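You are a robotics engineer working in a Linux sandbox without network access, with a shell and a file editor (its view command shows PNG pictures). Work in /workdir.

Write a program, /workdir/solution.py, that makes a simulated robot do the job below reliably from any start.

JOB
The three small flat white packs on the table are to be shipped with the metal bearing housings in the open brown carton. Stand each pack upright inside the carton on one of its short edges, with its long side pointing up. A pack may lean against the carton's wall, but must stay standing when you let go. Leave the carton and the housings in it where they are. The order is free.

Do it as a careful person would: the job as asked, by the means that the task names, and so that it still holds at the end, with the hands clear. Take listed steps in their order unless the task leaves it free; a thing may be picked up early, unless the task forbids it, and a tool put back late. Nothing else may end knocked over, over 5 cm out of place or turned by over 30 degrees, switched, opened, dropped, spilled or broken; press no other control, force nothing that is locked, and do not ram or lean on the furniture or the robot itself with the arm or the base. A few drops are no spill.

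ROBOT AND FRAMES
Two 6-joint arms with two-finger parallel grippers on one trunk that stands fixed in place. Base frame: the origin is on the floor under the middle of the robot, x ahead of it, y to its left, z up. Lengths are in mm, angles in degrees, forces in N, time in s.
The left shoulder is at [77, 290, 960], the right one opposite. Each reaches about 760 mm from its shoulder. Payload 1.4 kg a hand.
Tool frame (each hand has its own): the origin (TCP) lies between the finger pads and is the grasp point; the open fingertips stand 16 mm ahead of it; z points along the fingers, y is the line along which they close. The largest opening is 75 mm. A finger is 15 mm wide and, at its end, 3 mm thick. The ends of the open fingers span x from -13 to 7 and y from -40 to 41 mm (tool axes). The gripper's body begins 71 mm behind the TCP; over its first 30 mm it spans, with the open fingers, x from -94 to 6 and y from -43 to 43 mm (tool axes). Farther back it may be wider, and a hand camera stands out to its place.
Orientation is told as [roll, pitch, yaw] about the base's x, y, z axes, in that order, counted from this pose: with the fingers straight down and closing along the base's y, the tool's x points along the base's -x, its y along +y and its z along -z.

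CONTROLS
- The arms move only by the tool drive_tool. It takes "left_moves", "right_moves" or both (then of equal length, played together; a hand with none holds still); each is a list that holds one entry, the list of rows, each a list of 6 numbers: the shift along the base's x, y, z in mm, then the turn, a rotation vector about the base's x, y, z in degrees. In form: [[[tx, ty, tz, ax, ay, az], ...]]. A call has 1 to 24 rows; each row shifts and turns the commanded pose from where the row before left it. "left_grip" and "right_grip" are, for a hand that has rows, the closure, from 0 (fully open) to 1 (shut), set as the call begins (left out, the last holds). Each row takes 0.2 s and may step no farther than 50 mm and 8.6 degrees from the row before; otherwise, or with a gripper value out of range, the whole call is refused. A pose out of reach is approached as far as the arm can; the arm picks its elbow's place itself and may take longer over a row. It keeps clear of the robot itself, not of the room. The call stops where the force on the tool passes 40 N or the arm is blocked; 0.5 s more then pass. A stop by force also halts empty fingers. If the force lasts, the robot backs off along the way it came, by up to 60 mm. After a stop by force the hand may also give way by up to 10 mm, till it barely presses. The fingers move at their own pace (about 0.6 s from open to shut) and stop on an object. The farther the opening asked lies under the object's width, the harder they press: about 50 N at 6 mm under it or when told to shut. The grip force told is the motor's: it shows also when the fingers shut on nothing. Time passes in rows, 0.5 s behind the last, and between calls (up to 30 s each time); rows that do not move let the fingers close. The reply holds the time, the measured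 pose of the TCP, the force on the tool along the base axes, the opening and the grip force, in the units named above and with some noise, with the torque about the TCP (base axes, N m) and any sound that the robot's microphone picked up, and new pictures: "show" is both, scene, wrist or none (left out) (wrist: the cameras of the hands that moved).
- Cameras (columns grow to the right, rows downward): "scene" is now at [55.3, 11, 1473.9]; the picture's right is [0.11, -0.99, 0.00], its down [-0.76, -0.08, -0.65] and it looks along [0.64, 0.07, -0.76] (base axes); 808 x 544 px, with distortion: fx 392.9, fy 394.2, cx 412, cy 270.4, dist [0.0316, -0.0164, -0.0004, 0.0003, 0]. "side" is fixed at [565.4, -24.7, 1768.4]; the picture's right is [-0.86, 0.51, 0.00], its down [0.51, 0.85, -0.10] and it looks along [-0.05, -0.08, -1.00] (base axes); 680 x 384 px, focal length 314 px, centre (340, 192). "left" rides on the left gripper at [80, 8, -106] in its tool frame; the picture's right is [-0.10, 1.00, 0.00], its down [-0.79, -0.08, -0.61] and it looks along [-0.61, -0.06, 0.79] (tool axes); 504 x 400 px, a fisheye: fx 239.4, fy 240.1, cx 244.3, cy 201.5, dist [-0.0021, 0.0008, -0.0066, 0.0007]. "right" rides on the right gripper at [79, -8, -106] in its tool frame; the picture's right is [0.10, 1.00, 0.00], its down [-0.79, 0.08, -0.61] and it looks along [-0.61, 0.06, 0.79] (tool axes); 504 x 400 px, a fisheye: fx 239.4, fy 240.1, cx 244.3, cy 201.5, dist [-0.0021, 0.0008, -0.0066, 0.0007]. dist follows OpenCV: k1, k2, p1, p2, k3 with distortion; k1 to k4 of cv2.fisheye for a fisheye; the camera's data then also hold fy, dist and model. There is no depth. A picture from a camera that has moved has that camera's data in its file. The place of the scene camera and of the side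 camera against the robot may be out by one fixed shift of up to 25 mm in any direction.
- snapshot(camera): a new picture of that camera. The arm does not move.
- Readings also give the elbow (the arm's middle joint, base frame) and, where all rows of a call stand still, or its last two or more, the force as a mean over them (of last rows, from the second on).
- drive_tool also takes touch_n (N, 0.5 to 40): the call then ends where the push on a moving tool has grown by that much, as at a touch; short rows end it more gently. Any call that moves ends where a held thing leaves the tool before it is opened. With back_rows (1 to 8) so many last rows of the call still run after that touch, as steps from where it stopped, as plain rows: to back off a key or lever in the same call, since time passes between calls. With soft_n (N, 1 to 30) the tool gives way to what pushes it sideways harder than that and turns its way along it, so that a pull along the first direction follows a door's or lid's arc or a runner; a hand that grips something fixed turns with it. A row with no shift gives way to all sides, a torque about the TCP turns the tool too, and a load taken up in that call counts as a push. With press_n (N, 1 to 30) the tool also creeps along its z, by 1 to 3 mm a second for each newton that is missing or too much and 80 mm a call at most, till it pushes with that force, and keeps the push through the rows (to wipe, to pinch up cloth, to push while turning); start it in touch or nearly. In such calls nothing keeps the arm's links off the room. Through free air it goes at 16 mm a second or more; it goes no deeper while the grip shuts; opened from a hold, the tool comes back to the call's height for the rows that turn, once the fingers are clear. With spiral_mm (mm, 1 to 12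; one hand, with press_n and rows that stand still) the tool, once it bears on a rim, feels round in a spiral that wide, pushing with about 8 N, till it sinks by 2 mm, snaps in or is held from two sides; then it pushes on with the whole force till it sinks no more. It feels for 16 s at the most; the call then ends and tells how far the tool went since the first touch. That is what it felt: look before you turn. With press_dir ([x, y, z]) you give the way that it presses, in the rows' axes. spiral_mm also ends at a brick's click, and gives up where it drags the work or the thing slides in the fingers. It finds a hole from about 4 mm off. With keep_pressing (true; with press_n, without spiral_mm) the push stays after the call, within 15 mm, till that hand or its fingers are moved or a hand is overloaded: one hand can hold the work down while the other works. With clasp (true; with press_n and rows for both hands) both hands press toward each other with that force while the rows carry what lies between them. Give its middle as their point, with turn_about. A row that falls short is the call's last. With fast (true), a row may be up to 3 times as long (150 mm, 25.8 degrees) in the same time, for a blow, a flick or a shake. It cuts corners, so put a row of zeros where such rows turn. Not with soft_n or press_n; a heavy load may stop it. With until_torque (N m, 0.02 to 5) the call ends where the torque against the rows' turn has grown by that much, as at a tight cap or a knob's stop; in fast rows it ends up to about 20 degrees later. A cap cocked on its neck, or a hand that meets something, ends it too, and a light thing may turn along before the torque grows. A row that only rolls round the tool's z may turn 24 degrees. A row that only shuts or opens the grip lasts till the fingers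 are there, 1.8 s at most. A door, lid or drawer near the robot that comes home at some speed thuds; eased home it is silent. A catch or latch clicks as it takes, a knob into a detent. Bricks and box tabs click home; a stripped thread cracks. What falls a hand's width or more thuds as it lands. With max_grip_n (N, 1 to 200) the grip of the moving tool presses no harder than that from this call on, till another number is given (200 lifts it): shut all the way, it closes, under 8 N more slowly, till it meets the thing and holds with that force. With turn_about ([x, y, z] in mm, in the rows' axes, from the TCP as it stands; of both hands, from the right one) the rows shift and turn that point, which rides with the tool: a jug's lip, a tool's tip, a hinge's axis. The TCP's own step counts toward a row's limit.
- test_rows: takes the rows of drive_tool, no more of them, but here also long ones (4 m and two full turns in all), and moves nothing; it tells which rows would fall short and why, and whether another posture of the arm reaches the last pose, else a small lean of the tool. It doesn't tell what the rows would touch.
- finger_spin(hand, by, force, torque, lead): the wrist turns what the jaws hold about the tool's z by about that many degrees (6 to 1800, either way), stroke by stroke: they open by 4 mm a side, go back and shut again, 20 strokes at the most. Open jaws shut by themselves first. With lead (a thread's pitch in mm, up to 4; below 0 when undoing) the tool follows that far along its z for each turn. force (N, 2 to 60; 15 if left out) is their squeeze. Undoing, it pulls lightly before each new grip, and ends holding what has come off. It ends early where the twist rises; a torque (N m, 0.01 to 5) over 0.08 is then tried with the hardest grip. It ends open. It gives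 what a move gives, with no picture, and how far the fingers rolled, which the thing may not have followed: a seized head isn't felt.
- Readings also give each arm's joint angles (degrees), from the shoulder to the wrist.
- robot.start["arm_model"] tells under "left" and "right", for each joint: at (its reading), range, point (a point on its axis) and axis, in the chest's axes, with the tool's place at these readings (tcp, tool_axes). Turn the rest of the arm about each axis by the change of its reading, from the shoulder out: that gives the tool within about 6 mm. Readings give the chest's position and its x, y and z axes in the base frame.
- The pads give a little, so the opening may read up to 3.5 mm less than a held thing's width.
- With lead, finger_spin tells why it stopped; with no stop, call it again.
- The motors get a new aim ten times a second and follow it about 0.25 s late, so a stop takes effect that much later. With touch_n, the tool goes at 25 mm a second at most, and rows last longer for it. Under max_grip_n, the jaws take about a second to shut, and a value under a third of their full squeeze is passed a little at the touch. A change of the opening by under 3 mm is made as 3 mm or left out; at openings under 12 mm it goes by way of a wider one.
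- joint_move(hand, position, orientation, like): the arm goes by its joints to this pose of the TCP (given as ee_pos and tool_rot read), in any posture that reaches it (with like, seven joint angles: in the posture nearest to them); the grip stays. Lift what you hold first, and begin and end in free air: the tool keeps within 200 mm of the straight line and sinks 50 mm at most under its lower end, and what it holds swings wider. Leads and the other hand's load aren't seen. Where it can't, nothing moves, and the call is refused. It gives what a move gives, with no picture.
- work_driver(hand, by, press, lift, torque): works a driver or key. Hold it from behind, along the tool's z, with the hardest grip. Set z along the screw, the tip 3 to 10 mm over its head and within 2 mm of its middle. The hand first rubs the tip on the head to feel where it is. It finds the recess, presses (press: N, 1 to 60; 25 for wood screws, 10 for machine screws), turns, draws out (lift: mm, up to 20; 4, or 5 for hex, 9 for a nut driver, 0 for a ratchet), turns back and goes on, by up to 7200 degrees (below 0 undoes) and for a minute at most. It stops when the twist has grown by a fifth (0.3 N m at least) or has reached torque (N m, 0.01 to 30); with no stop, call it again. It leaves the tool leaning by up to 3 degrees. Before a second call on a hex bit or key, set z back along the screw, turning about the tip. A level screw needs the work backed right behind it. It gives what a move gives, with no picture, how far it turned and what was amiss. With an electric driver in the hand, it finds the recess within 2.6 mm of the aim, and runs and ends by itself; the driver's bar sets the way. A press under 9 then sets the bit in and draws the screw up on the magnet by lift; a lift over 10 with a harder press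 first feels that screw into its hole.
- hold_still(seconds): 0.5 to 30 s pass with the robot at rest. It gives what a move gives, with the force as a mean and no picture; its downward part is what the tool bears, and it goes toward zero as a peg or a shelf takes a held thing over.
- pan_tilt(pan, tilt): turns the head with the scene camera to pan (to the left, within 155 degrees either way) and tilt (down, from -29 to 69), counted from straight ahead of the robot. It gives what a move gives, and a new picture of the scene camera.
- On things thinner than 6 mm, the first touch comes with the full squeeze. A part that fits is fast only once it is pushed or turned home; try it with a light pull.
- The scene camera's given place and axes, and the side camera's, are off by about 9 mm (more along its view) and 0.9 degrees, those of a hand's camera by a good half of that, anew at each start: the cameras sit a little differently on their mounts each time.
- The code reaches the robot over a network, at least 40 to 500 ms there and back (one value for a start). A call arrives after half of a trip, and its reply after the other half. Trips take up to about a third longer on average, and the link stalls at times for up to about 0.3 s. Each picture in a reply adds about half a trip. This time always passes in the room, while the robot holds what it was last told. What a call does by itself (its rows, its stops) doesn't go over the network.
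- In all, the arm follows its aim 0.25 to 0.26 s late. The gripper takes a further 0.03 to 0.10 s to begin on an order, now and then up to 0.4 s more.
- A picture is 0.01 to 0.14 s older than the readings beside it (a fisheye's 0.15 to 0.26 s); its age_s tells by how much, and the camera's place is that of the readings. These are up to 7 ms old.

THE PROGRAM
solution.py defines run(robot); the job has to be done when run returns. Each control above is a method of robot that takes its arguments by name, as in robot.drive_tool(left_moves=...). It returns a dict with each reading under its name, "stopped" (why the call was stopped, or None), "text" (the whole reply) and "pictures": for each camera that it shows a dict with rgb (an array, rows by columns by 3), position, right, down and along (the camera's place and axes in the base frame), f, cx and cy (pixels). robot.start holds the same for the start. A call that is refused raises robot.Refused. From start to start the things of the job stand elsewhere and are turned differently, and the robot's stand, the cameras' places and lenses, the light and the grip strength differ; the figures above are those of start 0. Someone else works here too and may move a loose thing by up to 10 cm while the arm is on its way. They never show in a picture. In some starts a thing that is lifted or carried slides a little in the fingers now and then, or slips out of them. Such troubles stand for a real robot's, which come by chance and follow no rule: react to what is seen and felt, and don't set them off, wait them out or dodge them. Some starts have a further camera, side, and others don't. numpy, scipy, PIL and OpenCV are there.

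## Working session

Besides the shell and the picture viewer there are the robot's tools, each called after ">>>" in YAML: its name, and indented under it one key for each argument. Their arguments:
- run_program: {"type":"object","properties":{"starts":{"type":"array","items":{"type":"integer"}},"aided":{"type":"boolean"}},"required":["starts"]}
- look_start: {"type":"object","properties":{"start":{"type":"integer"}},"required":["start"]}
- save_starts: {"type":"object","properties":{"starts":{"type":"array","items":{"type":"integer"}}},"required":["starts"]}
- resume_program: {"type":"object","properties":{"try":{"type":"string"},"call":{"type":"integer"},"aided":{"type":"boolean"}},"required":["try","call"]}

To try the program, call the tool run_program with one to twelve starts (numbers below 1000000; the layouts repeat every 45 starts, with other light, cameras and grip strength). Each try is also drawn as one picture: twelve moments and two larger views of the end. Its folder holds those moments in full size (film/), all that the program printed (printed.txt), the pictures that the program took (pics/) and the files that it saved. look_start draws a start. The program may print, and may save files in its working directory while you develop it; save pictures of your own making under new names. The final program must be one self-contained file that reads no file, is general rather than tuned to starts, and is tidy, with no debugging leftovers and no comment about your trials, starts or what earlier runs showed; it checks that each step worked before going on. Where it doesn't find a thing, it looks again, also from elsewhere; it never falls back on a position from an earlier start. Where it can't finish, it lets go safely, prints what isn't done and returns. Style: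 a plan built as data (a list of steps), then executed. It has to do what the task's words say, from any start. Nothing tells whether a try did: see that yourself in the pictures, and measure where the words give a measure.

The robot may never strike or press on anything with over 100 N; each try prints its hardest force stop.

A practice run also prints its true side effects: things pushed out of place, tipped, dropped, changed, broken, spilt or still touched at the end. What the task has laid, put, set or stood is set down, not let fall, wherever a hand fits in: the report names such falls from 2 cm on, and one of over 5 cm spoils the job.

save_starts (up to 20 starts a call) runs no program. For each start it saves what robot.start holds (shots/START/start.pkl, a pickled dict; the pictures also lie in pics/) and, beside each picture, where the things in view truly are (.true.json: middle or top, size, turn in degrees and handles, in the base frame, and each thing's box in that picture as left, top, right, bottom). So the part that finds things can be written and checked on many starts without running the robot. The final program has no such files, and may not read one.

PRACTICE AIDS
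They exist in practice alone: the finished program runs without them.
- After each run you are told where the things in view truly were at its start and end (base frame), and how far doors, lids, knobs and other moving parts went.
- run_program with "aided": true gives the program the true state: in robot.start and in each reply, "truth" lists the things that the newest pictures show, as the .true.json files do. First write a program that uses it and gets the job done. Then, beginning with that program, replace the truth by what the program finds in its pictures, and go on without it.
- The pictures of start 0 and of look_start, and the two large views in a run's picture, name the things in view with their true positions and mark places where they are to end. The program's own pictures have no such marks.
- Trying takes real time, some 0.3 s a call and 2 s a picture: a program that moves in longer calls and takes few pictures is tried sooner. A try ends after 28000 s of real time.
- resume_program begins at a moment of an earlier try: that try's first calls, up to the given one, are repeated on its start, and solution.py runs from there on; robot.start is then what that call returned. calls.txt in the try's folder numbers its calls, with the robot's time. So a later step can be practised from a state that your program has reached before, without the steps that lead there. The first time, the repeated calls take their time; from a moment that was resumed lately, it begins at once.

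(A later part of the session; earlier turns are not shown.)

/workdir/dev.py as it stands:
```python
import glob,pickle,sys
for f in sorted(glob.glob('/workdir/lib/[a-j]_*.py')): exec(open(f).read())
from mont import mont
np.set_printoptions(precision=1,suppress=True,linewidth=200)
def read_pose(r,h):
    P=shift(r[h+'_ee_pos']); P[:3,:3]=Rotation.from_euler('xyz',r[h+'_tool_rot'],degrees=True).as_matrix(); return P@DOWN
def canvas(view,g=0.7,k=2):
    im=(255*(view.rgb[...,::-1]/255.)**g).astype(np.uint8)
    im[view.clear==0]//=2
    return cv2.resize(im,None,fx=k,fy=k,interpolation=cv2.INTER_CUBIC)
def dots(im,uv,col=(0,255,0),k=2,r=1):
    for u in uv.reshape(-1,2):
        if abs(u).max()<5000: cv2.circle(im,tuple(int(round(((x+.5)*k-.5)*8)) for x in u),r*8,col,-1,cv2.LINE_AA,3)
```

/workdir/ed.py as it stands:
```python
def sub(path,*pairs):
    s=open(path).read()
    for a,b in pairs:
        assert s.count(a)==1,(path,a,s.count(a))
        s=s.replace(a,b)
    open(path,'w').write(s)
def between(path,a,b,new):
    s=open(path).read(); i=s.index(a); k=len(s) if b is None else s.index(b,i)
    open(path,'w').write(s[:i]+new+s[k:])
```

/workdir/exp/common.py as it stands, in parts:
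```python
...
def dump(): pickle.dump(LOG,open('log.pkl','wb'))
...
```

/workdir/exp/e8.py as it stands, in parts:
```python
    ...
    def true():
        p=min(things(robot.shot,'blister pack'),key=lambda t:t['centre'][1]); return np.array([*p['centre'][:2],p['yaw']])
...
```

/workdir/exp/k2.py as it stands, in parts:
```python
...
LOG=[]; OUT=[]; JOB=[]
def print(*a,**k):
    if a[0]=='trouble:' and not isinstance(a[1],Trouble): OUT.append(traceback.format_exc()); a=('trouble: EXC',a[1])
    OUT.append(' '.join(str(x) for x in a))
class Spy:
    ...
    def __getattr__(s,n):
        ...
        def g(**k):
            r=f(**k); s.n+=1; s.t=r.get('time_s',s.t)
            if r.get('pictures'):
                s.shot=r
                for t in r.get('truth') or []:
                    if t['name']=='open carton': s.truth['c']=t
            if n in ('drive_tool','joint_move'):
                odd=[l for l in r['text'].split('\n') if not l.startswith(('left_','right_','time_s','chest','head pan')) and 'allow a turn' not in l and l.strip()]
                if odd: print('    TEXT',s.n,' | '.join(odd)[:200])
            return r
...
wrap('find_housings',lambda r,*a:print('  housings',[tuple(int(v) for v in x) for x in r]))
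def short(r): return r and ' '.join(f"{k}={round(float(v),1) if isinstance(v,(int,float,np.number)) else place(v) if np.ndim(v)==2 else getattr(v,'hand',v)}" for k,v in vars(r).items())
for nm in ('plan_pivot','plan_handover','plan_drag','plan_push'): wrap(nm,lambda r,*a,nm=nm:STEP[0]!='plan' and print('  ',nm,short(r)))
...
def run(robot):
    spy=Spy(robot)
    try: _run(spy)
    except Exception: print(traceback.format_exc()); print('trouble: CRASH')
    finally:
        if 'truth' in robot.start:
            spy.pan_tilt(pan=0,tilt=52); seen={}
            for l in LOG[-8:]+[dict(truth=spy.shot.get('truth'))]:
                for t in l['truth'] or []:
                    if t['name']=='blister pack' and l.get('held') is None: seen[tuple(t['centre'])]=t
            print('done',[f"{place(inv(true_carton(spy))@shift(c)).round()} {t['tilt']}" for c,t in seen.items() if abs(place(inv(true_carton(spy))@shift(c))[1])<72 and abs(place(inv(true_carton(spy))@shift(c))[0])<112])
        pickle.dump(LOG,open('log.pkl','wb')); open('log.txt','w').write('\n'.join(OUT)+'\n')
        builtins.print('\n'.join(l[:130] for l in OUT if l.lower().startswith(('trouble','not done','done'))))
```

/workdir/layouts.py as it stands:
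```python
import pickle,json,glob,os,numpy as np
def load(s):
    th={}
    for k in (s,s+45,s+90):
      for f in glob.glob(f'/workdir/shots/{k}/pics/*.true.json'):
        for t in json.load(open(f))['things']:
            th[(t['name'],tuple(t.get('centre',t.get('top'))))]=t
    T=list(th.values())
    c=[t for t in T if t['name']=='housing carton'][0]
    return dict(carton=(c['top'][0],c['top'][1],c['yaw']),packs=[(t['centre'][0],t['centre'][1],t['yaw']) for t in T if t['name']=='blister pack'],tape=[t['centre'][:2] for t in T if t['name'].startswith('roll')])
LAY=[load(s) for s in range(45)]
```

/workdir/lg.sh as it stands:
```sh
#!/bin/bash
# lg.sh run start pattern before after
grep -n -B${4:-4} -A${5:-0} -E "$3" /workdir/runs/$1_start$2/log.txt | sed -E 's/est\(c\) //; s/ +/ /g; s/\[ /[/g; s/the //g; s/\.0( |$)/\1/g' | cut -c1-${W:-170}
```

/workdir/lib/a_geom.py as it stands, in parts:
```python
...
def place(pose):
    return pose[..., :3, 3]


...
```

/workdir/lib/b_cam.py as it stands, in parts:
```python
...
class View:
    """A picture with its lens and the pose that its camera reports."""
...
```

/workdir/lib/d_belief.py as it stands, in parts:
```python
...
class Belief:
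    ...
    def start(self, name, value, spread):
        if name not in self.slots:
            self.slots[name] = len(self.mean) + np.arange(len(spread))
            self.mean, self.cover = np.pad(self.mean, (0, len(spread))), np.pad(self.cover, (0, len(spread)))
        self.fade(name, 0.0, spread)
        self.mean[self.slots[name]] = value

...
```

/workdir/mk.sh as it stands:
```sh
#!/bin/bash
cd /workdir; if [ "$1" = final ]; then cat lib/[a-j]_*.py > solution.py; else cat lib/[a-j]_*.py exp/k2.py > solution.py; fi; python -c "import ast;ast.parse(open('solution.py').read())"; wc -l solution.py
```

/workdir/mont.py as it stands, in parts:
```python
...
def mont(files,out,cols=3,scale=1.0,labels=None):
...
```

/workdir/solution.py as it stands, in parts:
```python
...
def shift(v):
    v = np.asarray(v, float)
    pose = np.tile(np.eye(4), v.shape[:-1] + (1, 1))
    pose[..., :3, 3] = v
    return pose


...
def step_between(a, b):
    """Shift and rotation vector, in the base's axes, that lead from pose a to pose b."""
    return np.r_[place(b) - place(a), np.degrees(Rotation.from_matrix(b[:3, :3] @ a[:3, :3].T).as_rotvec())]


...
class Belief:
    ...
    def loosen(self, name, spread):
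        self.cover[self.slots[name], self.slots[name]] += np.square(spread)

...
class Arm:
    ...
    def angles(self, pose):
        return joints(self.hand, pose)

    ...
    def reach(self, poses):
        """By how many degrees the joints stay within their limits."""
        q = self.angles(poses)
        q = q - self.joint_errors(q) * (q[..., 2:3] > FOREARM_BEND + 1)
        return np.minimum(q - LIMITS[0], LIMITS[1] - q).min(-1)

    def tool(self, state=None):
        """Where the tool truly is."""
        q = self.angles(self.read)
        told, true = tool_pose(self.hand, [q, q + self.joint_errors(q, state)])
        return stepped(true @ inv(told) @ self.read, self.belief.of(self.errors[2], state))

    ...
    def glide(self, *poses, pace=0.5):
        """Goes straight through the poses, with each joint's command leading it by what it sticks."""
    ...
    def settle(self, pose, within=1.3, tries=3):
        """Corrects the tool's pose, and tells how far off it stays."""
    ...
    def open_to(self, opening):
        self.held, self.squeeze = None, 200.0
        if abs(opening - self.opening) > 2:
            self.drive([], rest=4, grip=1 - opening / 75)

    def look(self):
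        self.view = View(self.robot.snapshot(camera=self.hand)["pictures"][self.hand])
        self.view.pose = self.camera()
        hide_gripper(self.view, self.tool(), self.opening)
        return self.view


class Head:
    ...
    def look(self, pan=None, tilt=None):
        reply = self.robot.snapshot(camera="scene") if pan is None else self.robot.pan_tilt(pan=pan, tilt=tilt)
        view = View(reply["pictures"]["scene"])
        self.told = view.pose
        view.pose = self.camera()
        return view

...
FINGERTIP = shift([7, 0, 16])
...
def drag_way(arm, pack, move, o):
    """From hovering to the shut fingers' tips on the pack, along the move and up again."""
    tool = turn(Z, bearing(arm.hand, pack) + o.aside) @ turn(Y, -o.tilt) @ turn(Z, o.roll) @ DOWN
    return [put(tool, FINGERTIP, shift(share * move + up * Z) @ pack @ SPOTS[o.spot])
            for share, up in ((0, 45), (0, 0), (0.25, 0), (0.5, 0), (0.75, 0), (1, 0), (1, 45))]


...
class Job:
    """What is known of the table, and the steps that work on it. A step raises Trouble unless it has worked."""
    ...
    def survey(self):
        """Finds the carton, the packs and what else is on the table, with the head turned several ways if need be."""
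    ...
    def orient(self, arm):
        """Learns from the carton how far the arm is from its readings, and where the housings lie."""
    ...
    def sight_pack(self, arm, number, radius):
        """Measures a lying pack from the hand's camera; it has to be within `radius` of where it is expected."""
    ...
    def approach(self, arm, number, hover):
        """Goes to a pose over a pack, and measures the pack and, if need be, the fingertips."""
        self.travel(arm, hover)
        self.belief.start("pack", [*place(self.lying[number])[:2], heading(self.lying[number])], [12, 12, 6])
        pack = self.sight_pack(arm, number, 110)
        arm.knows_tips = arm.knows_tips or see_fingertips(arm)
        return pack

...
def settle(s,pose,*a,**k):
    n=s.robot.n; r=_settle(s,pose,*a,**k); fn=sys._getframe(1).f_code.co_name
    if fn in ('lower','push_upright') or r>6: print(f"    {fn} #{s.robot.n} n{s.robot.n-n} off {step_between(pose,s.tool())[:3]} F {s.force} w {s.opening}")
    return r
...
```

>>> run_program:
  starts: [52,61,51,84,68,67]
  aided: true

```text
start 52: the program ran to its end; ended at 559 s after 317 calls; force stops 0; side effects: none; picture: runs/022_start52/film.png
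truly, at the start (base frame, mm): blister pack middle [600.0, -212.0, 758.0], turned -3.0 degrees; housing carton top [623.0, 28.0, 753.0], turned -23.0 degrees; blister pack middle [650.0, 217.0, 758.0], turned 38.0 degrees; blister pack middle [535.0, 241.0, 758.0], turned 37.0 degrees; roll of hazard tape middle [492.0, 375.0, 774.0], turned -90.0 degrees; bearing in the bearing housing middle [550.0, 31.0, 776.0], slid to 0.0 (shut 0.0, open 7.0); bearing in the bearing housing middle [575.0, 77.0, 776.0], slid to 0.0 (shut 0.0, open 7.0); bearing housing middle [550.0, 31.0, 763.0], turned -25.0 degrees; bearing housing middle [575.0, 77.0, 763.0], turned -23.0 degrees; open carton middle [623.0, 28.0, 806.0], turned -23.0 degrees; bearing in the bearing housing middle [630.0, 55.0, 776.0], slid to 0.0 (shut 0.0, open 7.0); bearing in the bearing housing middle [615.0, 2.0, 776.0], slid to 0.0 (shut 0.0, open 7.0); bearing housing middle [630.0, 55.0, 763.0], turned -22.0 degrees; bearing housing middle [615.0, 2.0, 763.0], turned -23.0 degrees
truly, at the end (base frame, mm): blister pack middle [649.0, 78.0, 788.0], turned -81.0 degrees; housing carton top [624.0, 28.0, 753.0], turned -23.0 degrees; blister pack middle [612.0, -22.0, 788.0], turned -81.0 degrees; blister pack middle [540.0, 85.0, 788.0], turned -81.0 degrees; roll of hazard tape middle [492.0, 375.0, 774.0], turned -90.0 degrees
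truly, parts that move: bearing in the bearing housing slides from 0 (shut) to 7 (open) mm: 0 at the start, 0 to 0 on the way, 0 at the end; servo press left start button slides from 0 (shut) to 5 (open) mm: -0 at the start, -0 to -0 on the way, -0 at the end
trouble: there is no way to grip the pack
trouble: there is no way to grip the pack
done ['[ 3. 56. 38.] 90', '[  8. -51.  38.] 90', '[-100.   20.   38.] 90']

start 61: the program ran to its end; ended at 753 s after 400 calls; force stops 0; side effects: none; picture: runs/022_start61/film.png
truly, at the start (base frame, mm): blister pack middle [701.0, -260.0, 758.0], turned 162.0 degrees; housing carton top [638.0, -90.0, 753.0], turned -167.0 degrees; blister pack middle [754.0, 150.0, 758.0], turned -90.0 degrees; blister pack middle [664.0, 243.0, 758.0], turned -83.0 degrees; bearing in the bearing housing middle [570.0, -78.0, 776.0], slid to 0.0 (shut 0.0, open 7.0); roll of hazard tape middle [559.0, 325.0, 774.0], turned -90.0 degrees; bearing housing middle [570.0, -78.0, 763.0], turned -165.0 degrees; bearing in the bearing housing middle [629.0, -64.0, 776.0], slid to 0.0 (shut 0.0, open 7.0); bearing in the bearing housing middle [583.0, -135.0, 776.0], slid to 0.0 (shut 0.0, open 7.0); bearing housing middle [629.0, -64.0, 763.0], turned -166.0 degrees; bearing housing middle [583.0, -135.0, 763.0], turned -168.0 degrees; open carton middle [638.0, -90.0, 806.0], turned -167.0 degrees; bearing in the bearing housing middle [648.0, -116.0, 776.0], slid to 0.0 (shut 0.0, open 7.0); bearing housing middle [648.0, -116.0, 763.0], turned -166.0 degrees; bearing in the bearing housing middle [699.0, -50.0, 776.0], slid to 0.0 (shut 0.0, open 7.0)
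truly, at the end (base frame, mm): blister pack middle [642.0, -146.0, 788.0], turned -99.0 degrees; housing carton top [638.0, -90.0, 753.0], turned -167.0 degrees; blister pack middle [754.0, 150.0, 758.0], turned -90.0 degrees; blister pack middle [547.0, -123.0, 788.0], turned -99.0 degrees; roll of hazard tape middle [559.0, 325.0, 774.0], turned -90.0 degrees
truly, parts that move: bearing in the bearing housing slides from 0 (shut) to 7 (open) mm: 0 at the start, 0 to 0 on the way, 0 at the end
trouble: the left hand does not see the pack where it was
trouble: the left hand does not see the pack where it was
trouble: the left hand does not see the pack where it was
trouble: the left hand does not see the pack where it was
trouble: the left hand does not see the pack where it was
trouble: the left hand does not see the pack where it was
trouble: the left hand does not see the pack where it was
trouble: the left hand does not see the pack where it was
trouble: the left hand does not see the pack where it was
trouble: the left hand does not see the pack where it was
trouble: the left hand does not see the pack where it was
trouble: the left hand does not see the pack where it was
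trouble: the left hand does not see the pack where it was
trouble: the left hand does not see the pack where it was
not done: 1 of the 3 packs could not be seen standing upright in the carton
done ['[ -9. -55.  38.] 90', '[-96. -12.  38.] 90']

start 51: the program ran to its end; ended at 363 s after 214 calls; force stops 0; side effects: none; picture: runs/022_start51/film.png
truly, at the start (base frame, mm): blister pack middle [473.0, -140.0, 758.0], turned 63.0 degrees; housing carton top [642.0, 24.0, 753.0], turned 92.0 degrees; blister pack middle [659.0, 265.0, 758.0], turned -154.0 degrees; blister pack middle [510.0, 219.0, 758.0], turned 3.0 degrees; roll of hazard tape middle [478.0, 375.0, 774.0], turned -90.0 degrees; bearing in the bearing housing middle [609.0, 87.0, 776.0], slid to 0.0 (shut 0.0, open 7.0); bearing housing middle [609.0, 87.0, 763.0], turned 91.0 degrees; bearing in the bearing housing middle [615.0, 19.0, 776.0], slid to 0.0 (shut 0.0, open 7.0); bearing housing middle [615.0, 19.0, 763.0], turned 92.0 degrees; bearing in the bearing housing middle [668.0, 88.0, 776.0], slid to 0.0 (shut 0.0, open 7.0); open carton middle [642.0, 24.0, 806.0], turned 92.0 degrees; bearing housing middle [668.0, 88.0, 763.0], turned 93.0 degrees; bearing in the bearing housing middle [669.0, 28.0, 776.0], slid to 0.0 (shut 0.0, open 7.0); bearing in the bearing housing middle [617.0, -40.0, 776.0], slid to 0.0 (shut 0.0, open 7.0); bearing housing middle [669.0, 28.0, 763.0], turned 92.0 degrees; bearing housing middle [617.0, -40.0, 763.0], turned 92.0 degrees
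truly, at the end (base frame, mm): blister pack middle [684.0, -68.0, 808.0], turned 93.0 degrees; housing carton top [635.0, 28.0, 753.0], turned 95.0 degrees; blister pack middle [571.0, 68.0, 788.0], turned 164.0 degrees; blister pack middle [639.0, 129.0, 788.0], turned -16.0 degrees; roll of hazard tape middle [478.0, 375.0, 774.0], turned -90.0 degrees
truly, parts that move: bearing in the bearing housing slides from 0 (shut) to 7 (open) mm: 0 at the start, 0 to 0 on the way, 0 at the end; servo press left start button slides from 0 (shut) to 5 (open) mm: -0 at the start, -0 to -0 on the way, -0 at the end
trouble: the left hand is held up on its way into the carton
done ['[100.  40.  58.] 87', '[-45. -60.  38.] 90', '[-100.   13.   38.] 90']

start 84: the program ran to its end; ended at 676 s after 309 calls; force stops 0; side effects: none; picture: runs/022_start84/film.png
truly, at the start (base frame, mm): blister pack middle [499.0, -97.0, 758.0], turned -127.0 degrees; housing carton top [510.0, 140.0, 753.0], turned 83.0 degrees; blister pack middle [674.0, 203.0, 758.0], turned 34.0 degrees; blister pack middle [561.0, 326.0, 758.0], turned -87.0 degrees; bearing in the bearing housing middle [488.0, 207.0, 776.0], slid to 0.0 (shut 0.0, open 7.0); bearing housing middle [488.0, 207.0, 763.0], turned 82.0 degrees; bearing in the bearing housing middle [482.0, 140.0, 776.0], slid to 0.0 (shut 0.0, open 7.0); open carton middle [510.0, 140.0, 806.0], turned 83.0 degrees; bearing housing middle [482.0, 140.0, 763.0], turned 83.0 degrees; roll of hazard tape middle [405.0, 424.0, 774.0], turned -90.0 degrees; bearing in the bearing housing middle [546.0, 199.0, 776.0], slid to 0.0 (shut 0.0, open 7.0); bearing in the bearing housing middle [475.0, 80.0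, 776.0], slid to 0.0 (shut 0.0, open 7.0); bearing in the bearing housing middle [537.0, 139.0, 776.0], slid to 0.0 (shut 0.0, open 7.0); bearing housing middle [546.0, 199.0, 763.0], turned 84.0 degrees; bearing housing middle [475.0, 80.0, 763.0], turned 83.0 degrees; bearing housing middle [537.0, 139.0, 763.0], turned 83.0 degrees
truly, at the end (base frame, mm): blister pack middle [452.0, 120.0, 788.0], turned -153.0 degrees; housing carton top [510.0, 140.0, 753.0], turned 83.0 degrees; blister pack middle [668.0, 192.0, 758.0], turned 41.0 degrees; blister pack middle [479.0, 49.0, 788.0], turned 27.0 degrees; roll of hazard tape middle [405.0, 424.0, 774.0], turned -90.0 degrees; bearing in the bearing housing middle [488.0, 207.0, 776.0], slid to 0.0 (shut 0.0, open 7.0); bearing housing middle [488.0, 207.0, 763.0], turned 82.0 degrees; bearing in the bearing housing middle [546.0, 199.0, 776.0], slid to 0.0 (shut 0.0, open 7.0); bearing in the bearing housing middle [483.0, 140.0, 776.0], slid to 0.0 (shut 0.0, open 7.0); bearing housing middle [546.0, 199.0, 763.0], turned 84.0 degrees; bearing housing middle [483.0, 140.0, 763.0], turned 84.0 degrees; open carton middle [510.0, 140.0, 806.0], turned 83.0 degrees
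truly, parts that move: bearing in the bearing housing slides from 0 (shut) to 7 (open) mm: 0 at the start, 0 to 0 on the way, 0 at the end
trouble: the left hand does not see the pack where it was
trouble: the left hand does not see the pack where it was
trouble: there is no way to grip the pack
trouble: there is no way to grip the pack
trouble: there is no way to grip the pack
trouble: the left hand does not see the pack where it was
trouble: the left hand does not see the pack where it was
trouble: there is no way to grip the pack
trouble: there is no way to grip the pack
trouble: there is no way to grip the pack
trouble: there is no way to grip the pack
trouble: there is no way to grip the pack
trouble: there is no way to grip the pack
trouble: there is no way to grip the pack
not done: 1 of the 3 packs could not be seen standing upright in the carton
done ['[-27.  55.  38.] 90', '[-94.  20.  38.] 90']

start 68: the program ran to its end; ended at 544 s after 228 calls; force stops 8, the hardest at 75 N; side effects: none; picture: runs/022_start68/film.png
truly, at the start (base frame, mm): blister pack middle [312.0, -521.0, 758.0], turned 152.0 degrees; housing carton top [465.0, -405.0, 753.0], turned -124.0 degrees; blister pack middle [699.0, -345.0, 758.0], turned -135.0 degrees; blister pack middle [540.0, -195.0, 758.0], turned 76.0 degrees; bearing in the bearing housing middle [406.0, -442.0, 776.0], slid to 0.0 (shut 0.0, open 7.0); open carton middle [465.0, -405.0, 806.0], turned -124.0 degrees; bearing in the bearing housing middle [441.0, -392.0, 776.0], slid to 0.0 (shut 0.0, open 7.0); bearing housing middle [406.0, -442.0, 763.0], turned -123.0 degrees; bearing housing middle [441.0, -392.0, 763.0], turned -124.0 degrees; bearing in the bearing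 housing middle [454.0, -475.0, 776.0], slid to 0.0 (shut 0.0, open 7.0); bearing in the bearing housing middle [483.0, -334.0, 776.0], slid to 0.0 (shut 0.0, open 7.0); bearing in the bearing housing middle [489.0, -418.0, 776.0], slid to 0.0 (shut 0.0, open 7.0); bearing housing middle [454.0, -475.0, 763.0], turned -125.0 degrees; bearing housing middle [483.0, -334.0, 763.0], turned -126.0 degrees; bearing housing middle [489.0, -418.0, 763.0], turned -124.0 degrees; bearing in the bearing housing middle [523.0, -368.0, 776.0], slid to 0.0 (shut 0.0, open 7.0)
truly, at the end (base frame, mm): blister pack middle [312.0, -521.0, 758.0], turned 152.0 degrees; housing carton top [465.0, -405.0, 753.0], turned -124.0 degrees; blister pack middle [699.0, -345.0, 758.0], turned -135.0 degrees; blister pack middle [377.0, -428.0, 788.0], turned -9.0 degrees; bearing in the bearing housing middle [406.0, -442.0, 776.0], slid to 0.0 (shut 0.0, open 7.0); bearing housing middle [406.0, -442.0, 763.0], turned -123.0 degrees; bearing in the bearing housing middle [441.0, -392.0, 776.0], slid to 0.0 (shut 0.0, open 7.0); open carton middle [465.0, -405.0, 806.0], turned -124.0 degrees; bearing in the bearing housing middle [454.0, -475.0, 776.0], slid to 0.0 (shut 0.0, open 7.0); bearing housing middle [441.0, -392.0, 763.0], turned -124.0 degrees; bearing housing middle [454.0, -475.0, 763.0], turned -125.0 degrees; servo press left start button middle [497.0, -655.0, 960.0], slid to -0.0 (shut 0.0, open 5.0); bearing in the bearing housing middle [489.0, -418.0, 776.0], slid to 0.0 (shut 0.0, open 7.0); bearing housing middle [489.0, -418.0, 763.0], turned -124.0 degrees; bearing in the bearing housing middle [483.0, -334.0, 776.0], slid to 0.0 (shut 0.0, open 7.0); bearing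 housing middle [483.0, -334.0, 763.0], turned -126.0 degrees
truly, parts that move: bearing in the bearing housing slides from 0 (shut) to 7 (open) mm: 0 at the start, 0 to 0 on the way, 0 at the end; servo press left start button slides from 0 (shut) to 5 (open) mm: -0 at the start, -0 to -0 on the way, -0 at the end
trouble: the pack slipped out of the fingers
trouble: the pack slipped out of the fingers
trouble: the right hand was stopped: stopped in row 12 (right hand): the force on the tool passed its limit at 54 N (the readings 
trouble: the right hand was stopped: stopped in row 17 (right hand): the force on the tool passed its limit at 52 N (the readings 
trouble: the right hand was stopped: stopped in row 17 (right hand): the force on the tool passed its limit at 75 N (the readings 
trouble: the right hand was stopped: stopped in row 18 (right hand): the force on the tool passed its limit at 48 N (the readings 
trouble: the right hand was stopped: stopped in row 17 (right hand): the force on the tool passed its limit at 44 N (the readings 
trouble: the right hand was stopped: stopped in row 17 (right hand): the force on the tool passed its limit at 75 N (the readings 
trouble: the right hand was stopped: stopped in row 14 (right hand): the force on the tool passed its limit at 40 N (the readings 
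trouble: the right hand was stopped: stopped in row 17 (right hand): the force on the tool passed its limit at 63 N (the readings 
trouble: the right hand does not see the pack where it was
trouble: the right hand was stopped: stopped in row 13 (right hand): the arm was blocked (forearm on something outside); the comma
trouble: the right hand was stopped: stopped in row 9 (right hand): the arm was blocked (forearm on something outside); the comman
trouble: the right hand was stopped: stopped in row 10 (right hand): the arm was blocked (forearm on something outside); the comma
not done: 2 of the 3 packs could not be seen standing upright in the carton
done ['[-68.  60.  38.] 90']

start 67: the program ran to its end; ended at 363 s after 189 calls; force stops 0; side effects: none; picture: runs/022_start67/film.png
truly, at the start (base frame, mm): blister pack middle [351.0, -129.0, 758.0], turned -5.0 degrees; housing carton top [391.0, 41.0, 753.0], turned -88.0 degrees; blister pack middle [591.0, 293.0, 758.0], turned 177.0 degrees; blister pack middle [459.0, 292.0, 758.0], turned 42.0 degrees; bearing in the bearing housing middle [364.0, 109.0, 776.0], slid to 0.0 (shut 0.0, open 7.0); bearing housing middle [364.0, 109.0, 763.0], turned -90.0 degrees; bearing in the bearing housing middle [416.0, 105.0, 776.0], slid to 0.0 (shut 0.0, open 7.0); roll of hazard tape middle [355.0, 418.0, 774.0], turned -90.0 degrees; bearing housing middle [416.0, 105.0, 763.0], turned -88.0 degrees; open carton middle [391.0, 41.0, 806.0], turned -88.0 degrees; bearing in the bearing housing middle [364.0, 37.0, 776.0], slid to 0.0 (shut 0.0, open 7.0); bearing in the bearing housing middle [418.0, 46.0, 776.0], slid to 0.0 (shut 0.0, open 7.0); bearing housing middle [364.0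, 37.0, 763.0], turned -88.0 degrees; bearing housing middle [418.0, 46.0, 763.0], turned -87.0 degrees; bearing in the bearing housing middle [365.0, -23.0, 776.0], slid to 0.0 (shut 0.0, open 7.0); bearing housing middle [365.0, -23.0, 763.0], turned -87.0 degrees
truly, at the end (base frame, mm): blister pack middle [332.0, 103.0, 788.0], turned -42.0 degrees; housing carton top [391.0, 41.0, 753.0], turned -88.0 degrees; blister pack middle [406.0, 139.0, 788.0], turned 138.0 degrees; blister pack middle [336.0, 23.0, 788.0], turned -42.0 degrees; roll of hazard tape middle [355.0, 418.0, 774.0], turned -90.0 degrees; bearing in the bearing housing middle [362.0, 109.0, 776.0], slid to 0.0 (shut 0.0, open 7.0); bearing housing middle [362.0, 109.0, 763.0], turned -88.0 degrees; bearing in the bearing housing middle [416.0, 105.0, 776.0], slid to 0.0 (shut 0.0, open 7.0)
truly, parts that move: bearing in the bearing housing slides from 0 (shut) to 7 (open) mm: 0 at the start, 0 to 0 on the way, 0 at the end
trouble: a pack stands too near the place that was meant for the next one
done ['[-97.  18.  38.] 90', '[ 16. -56.  38.] 90', '[-64. -57.  38.] 90']
```

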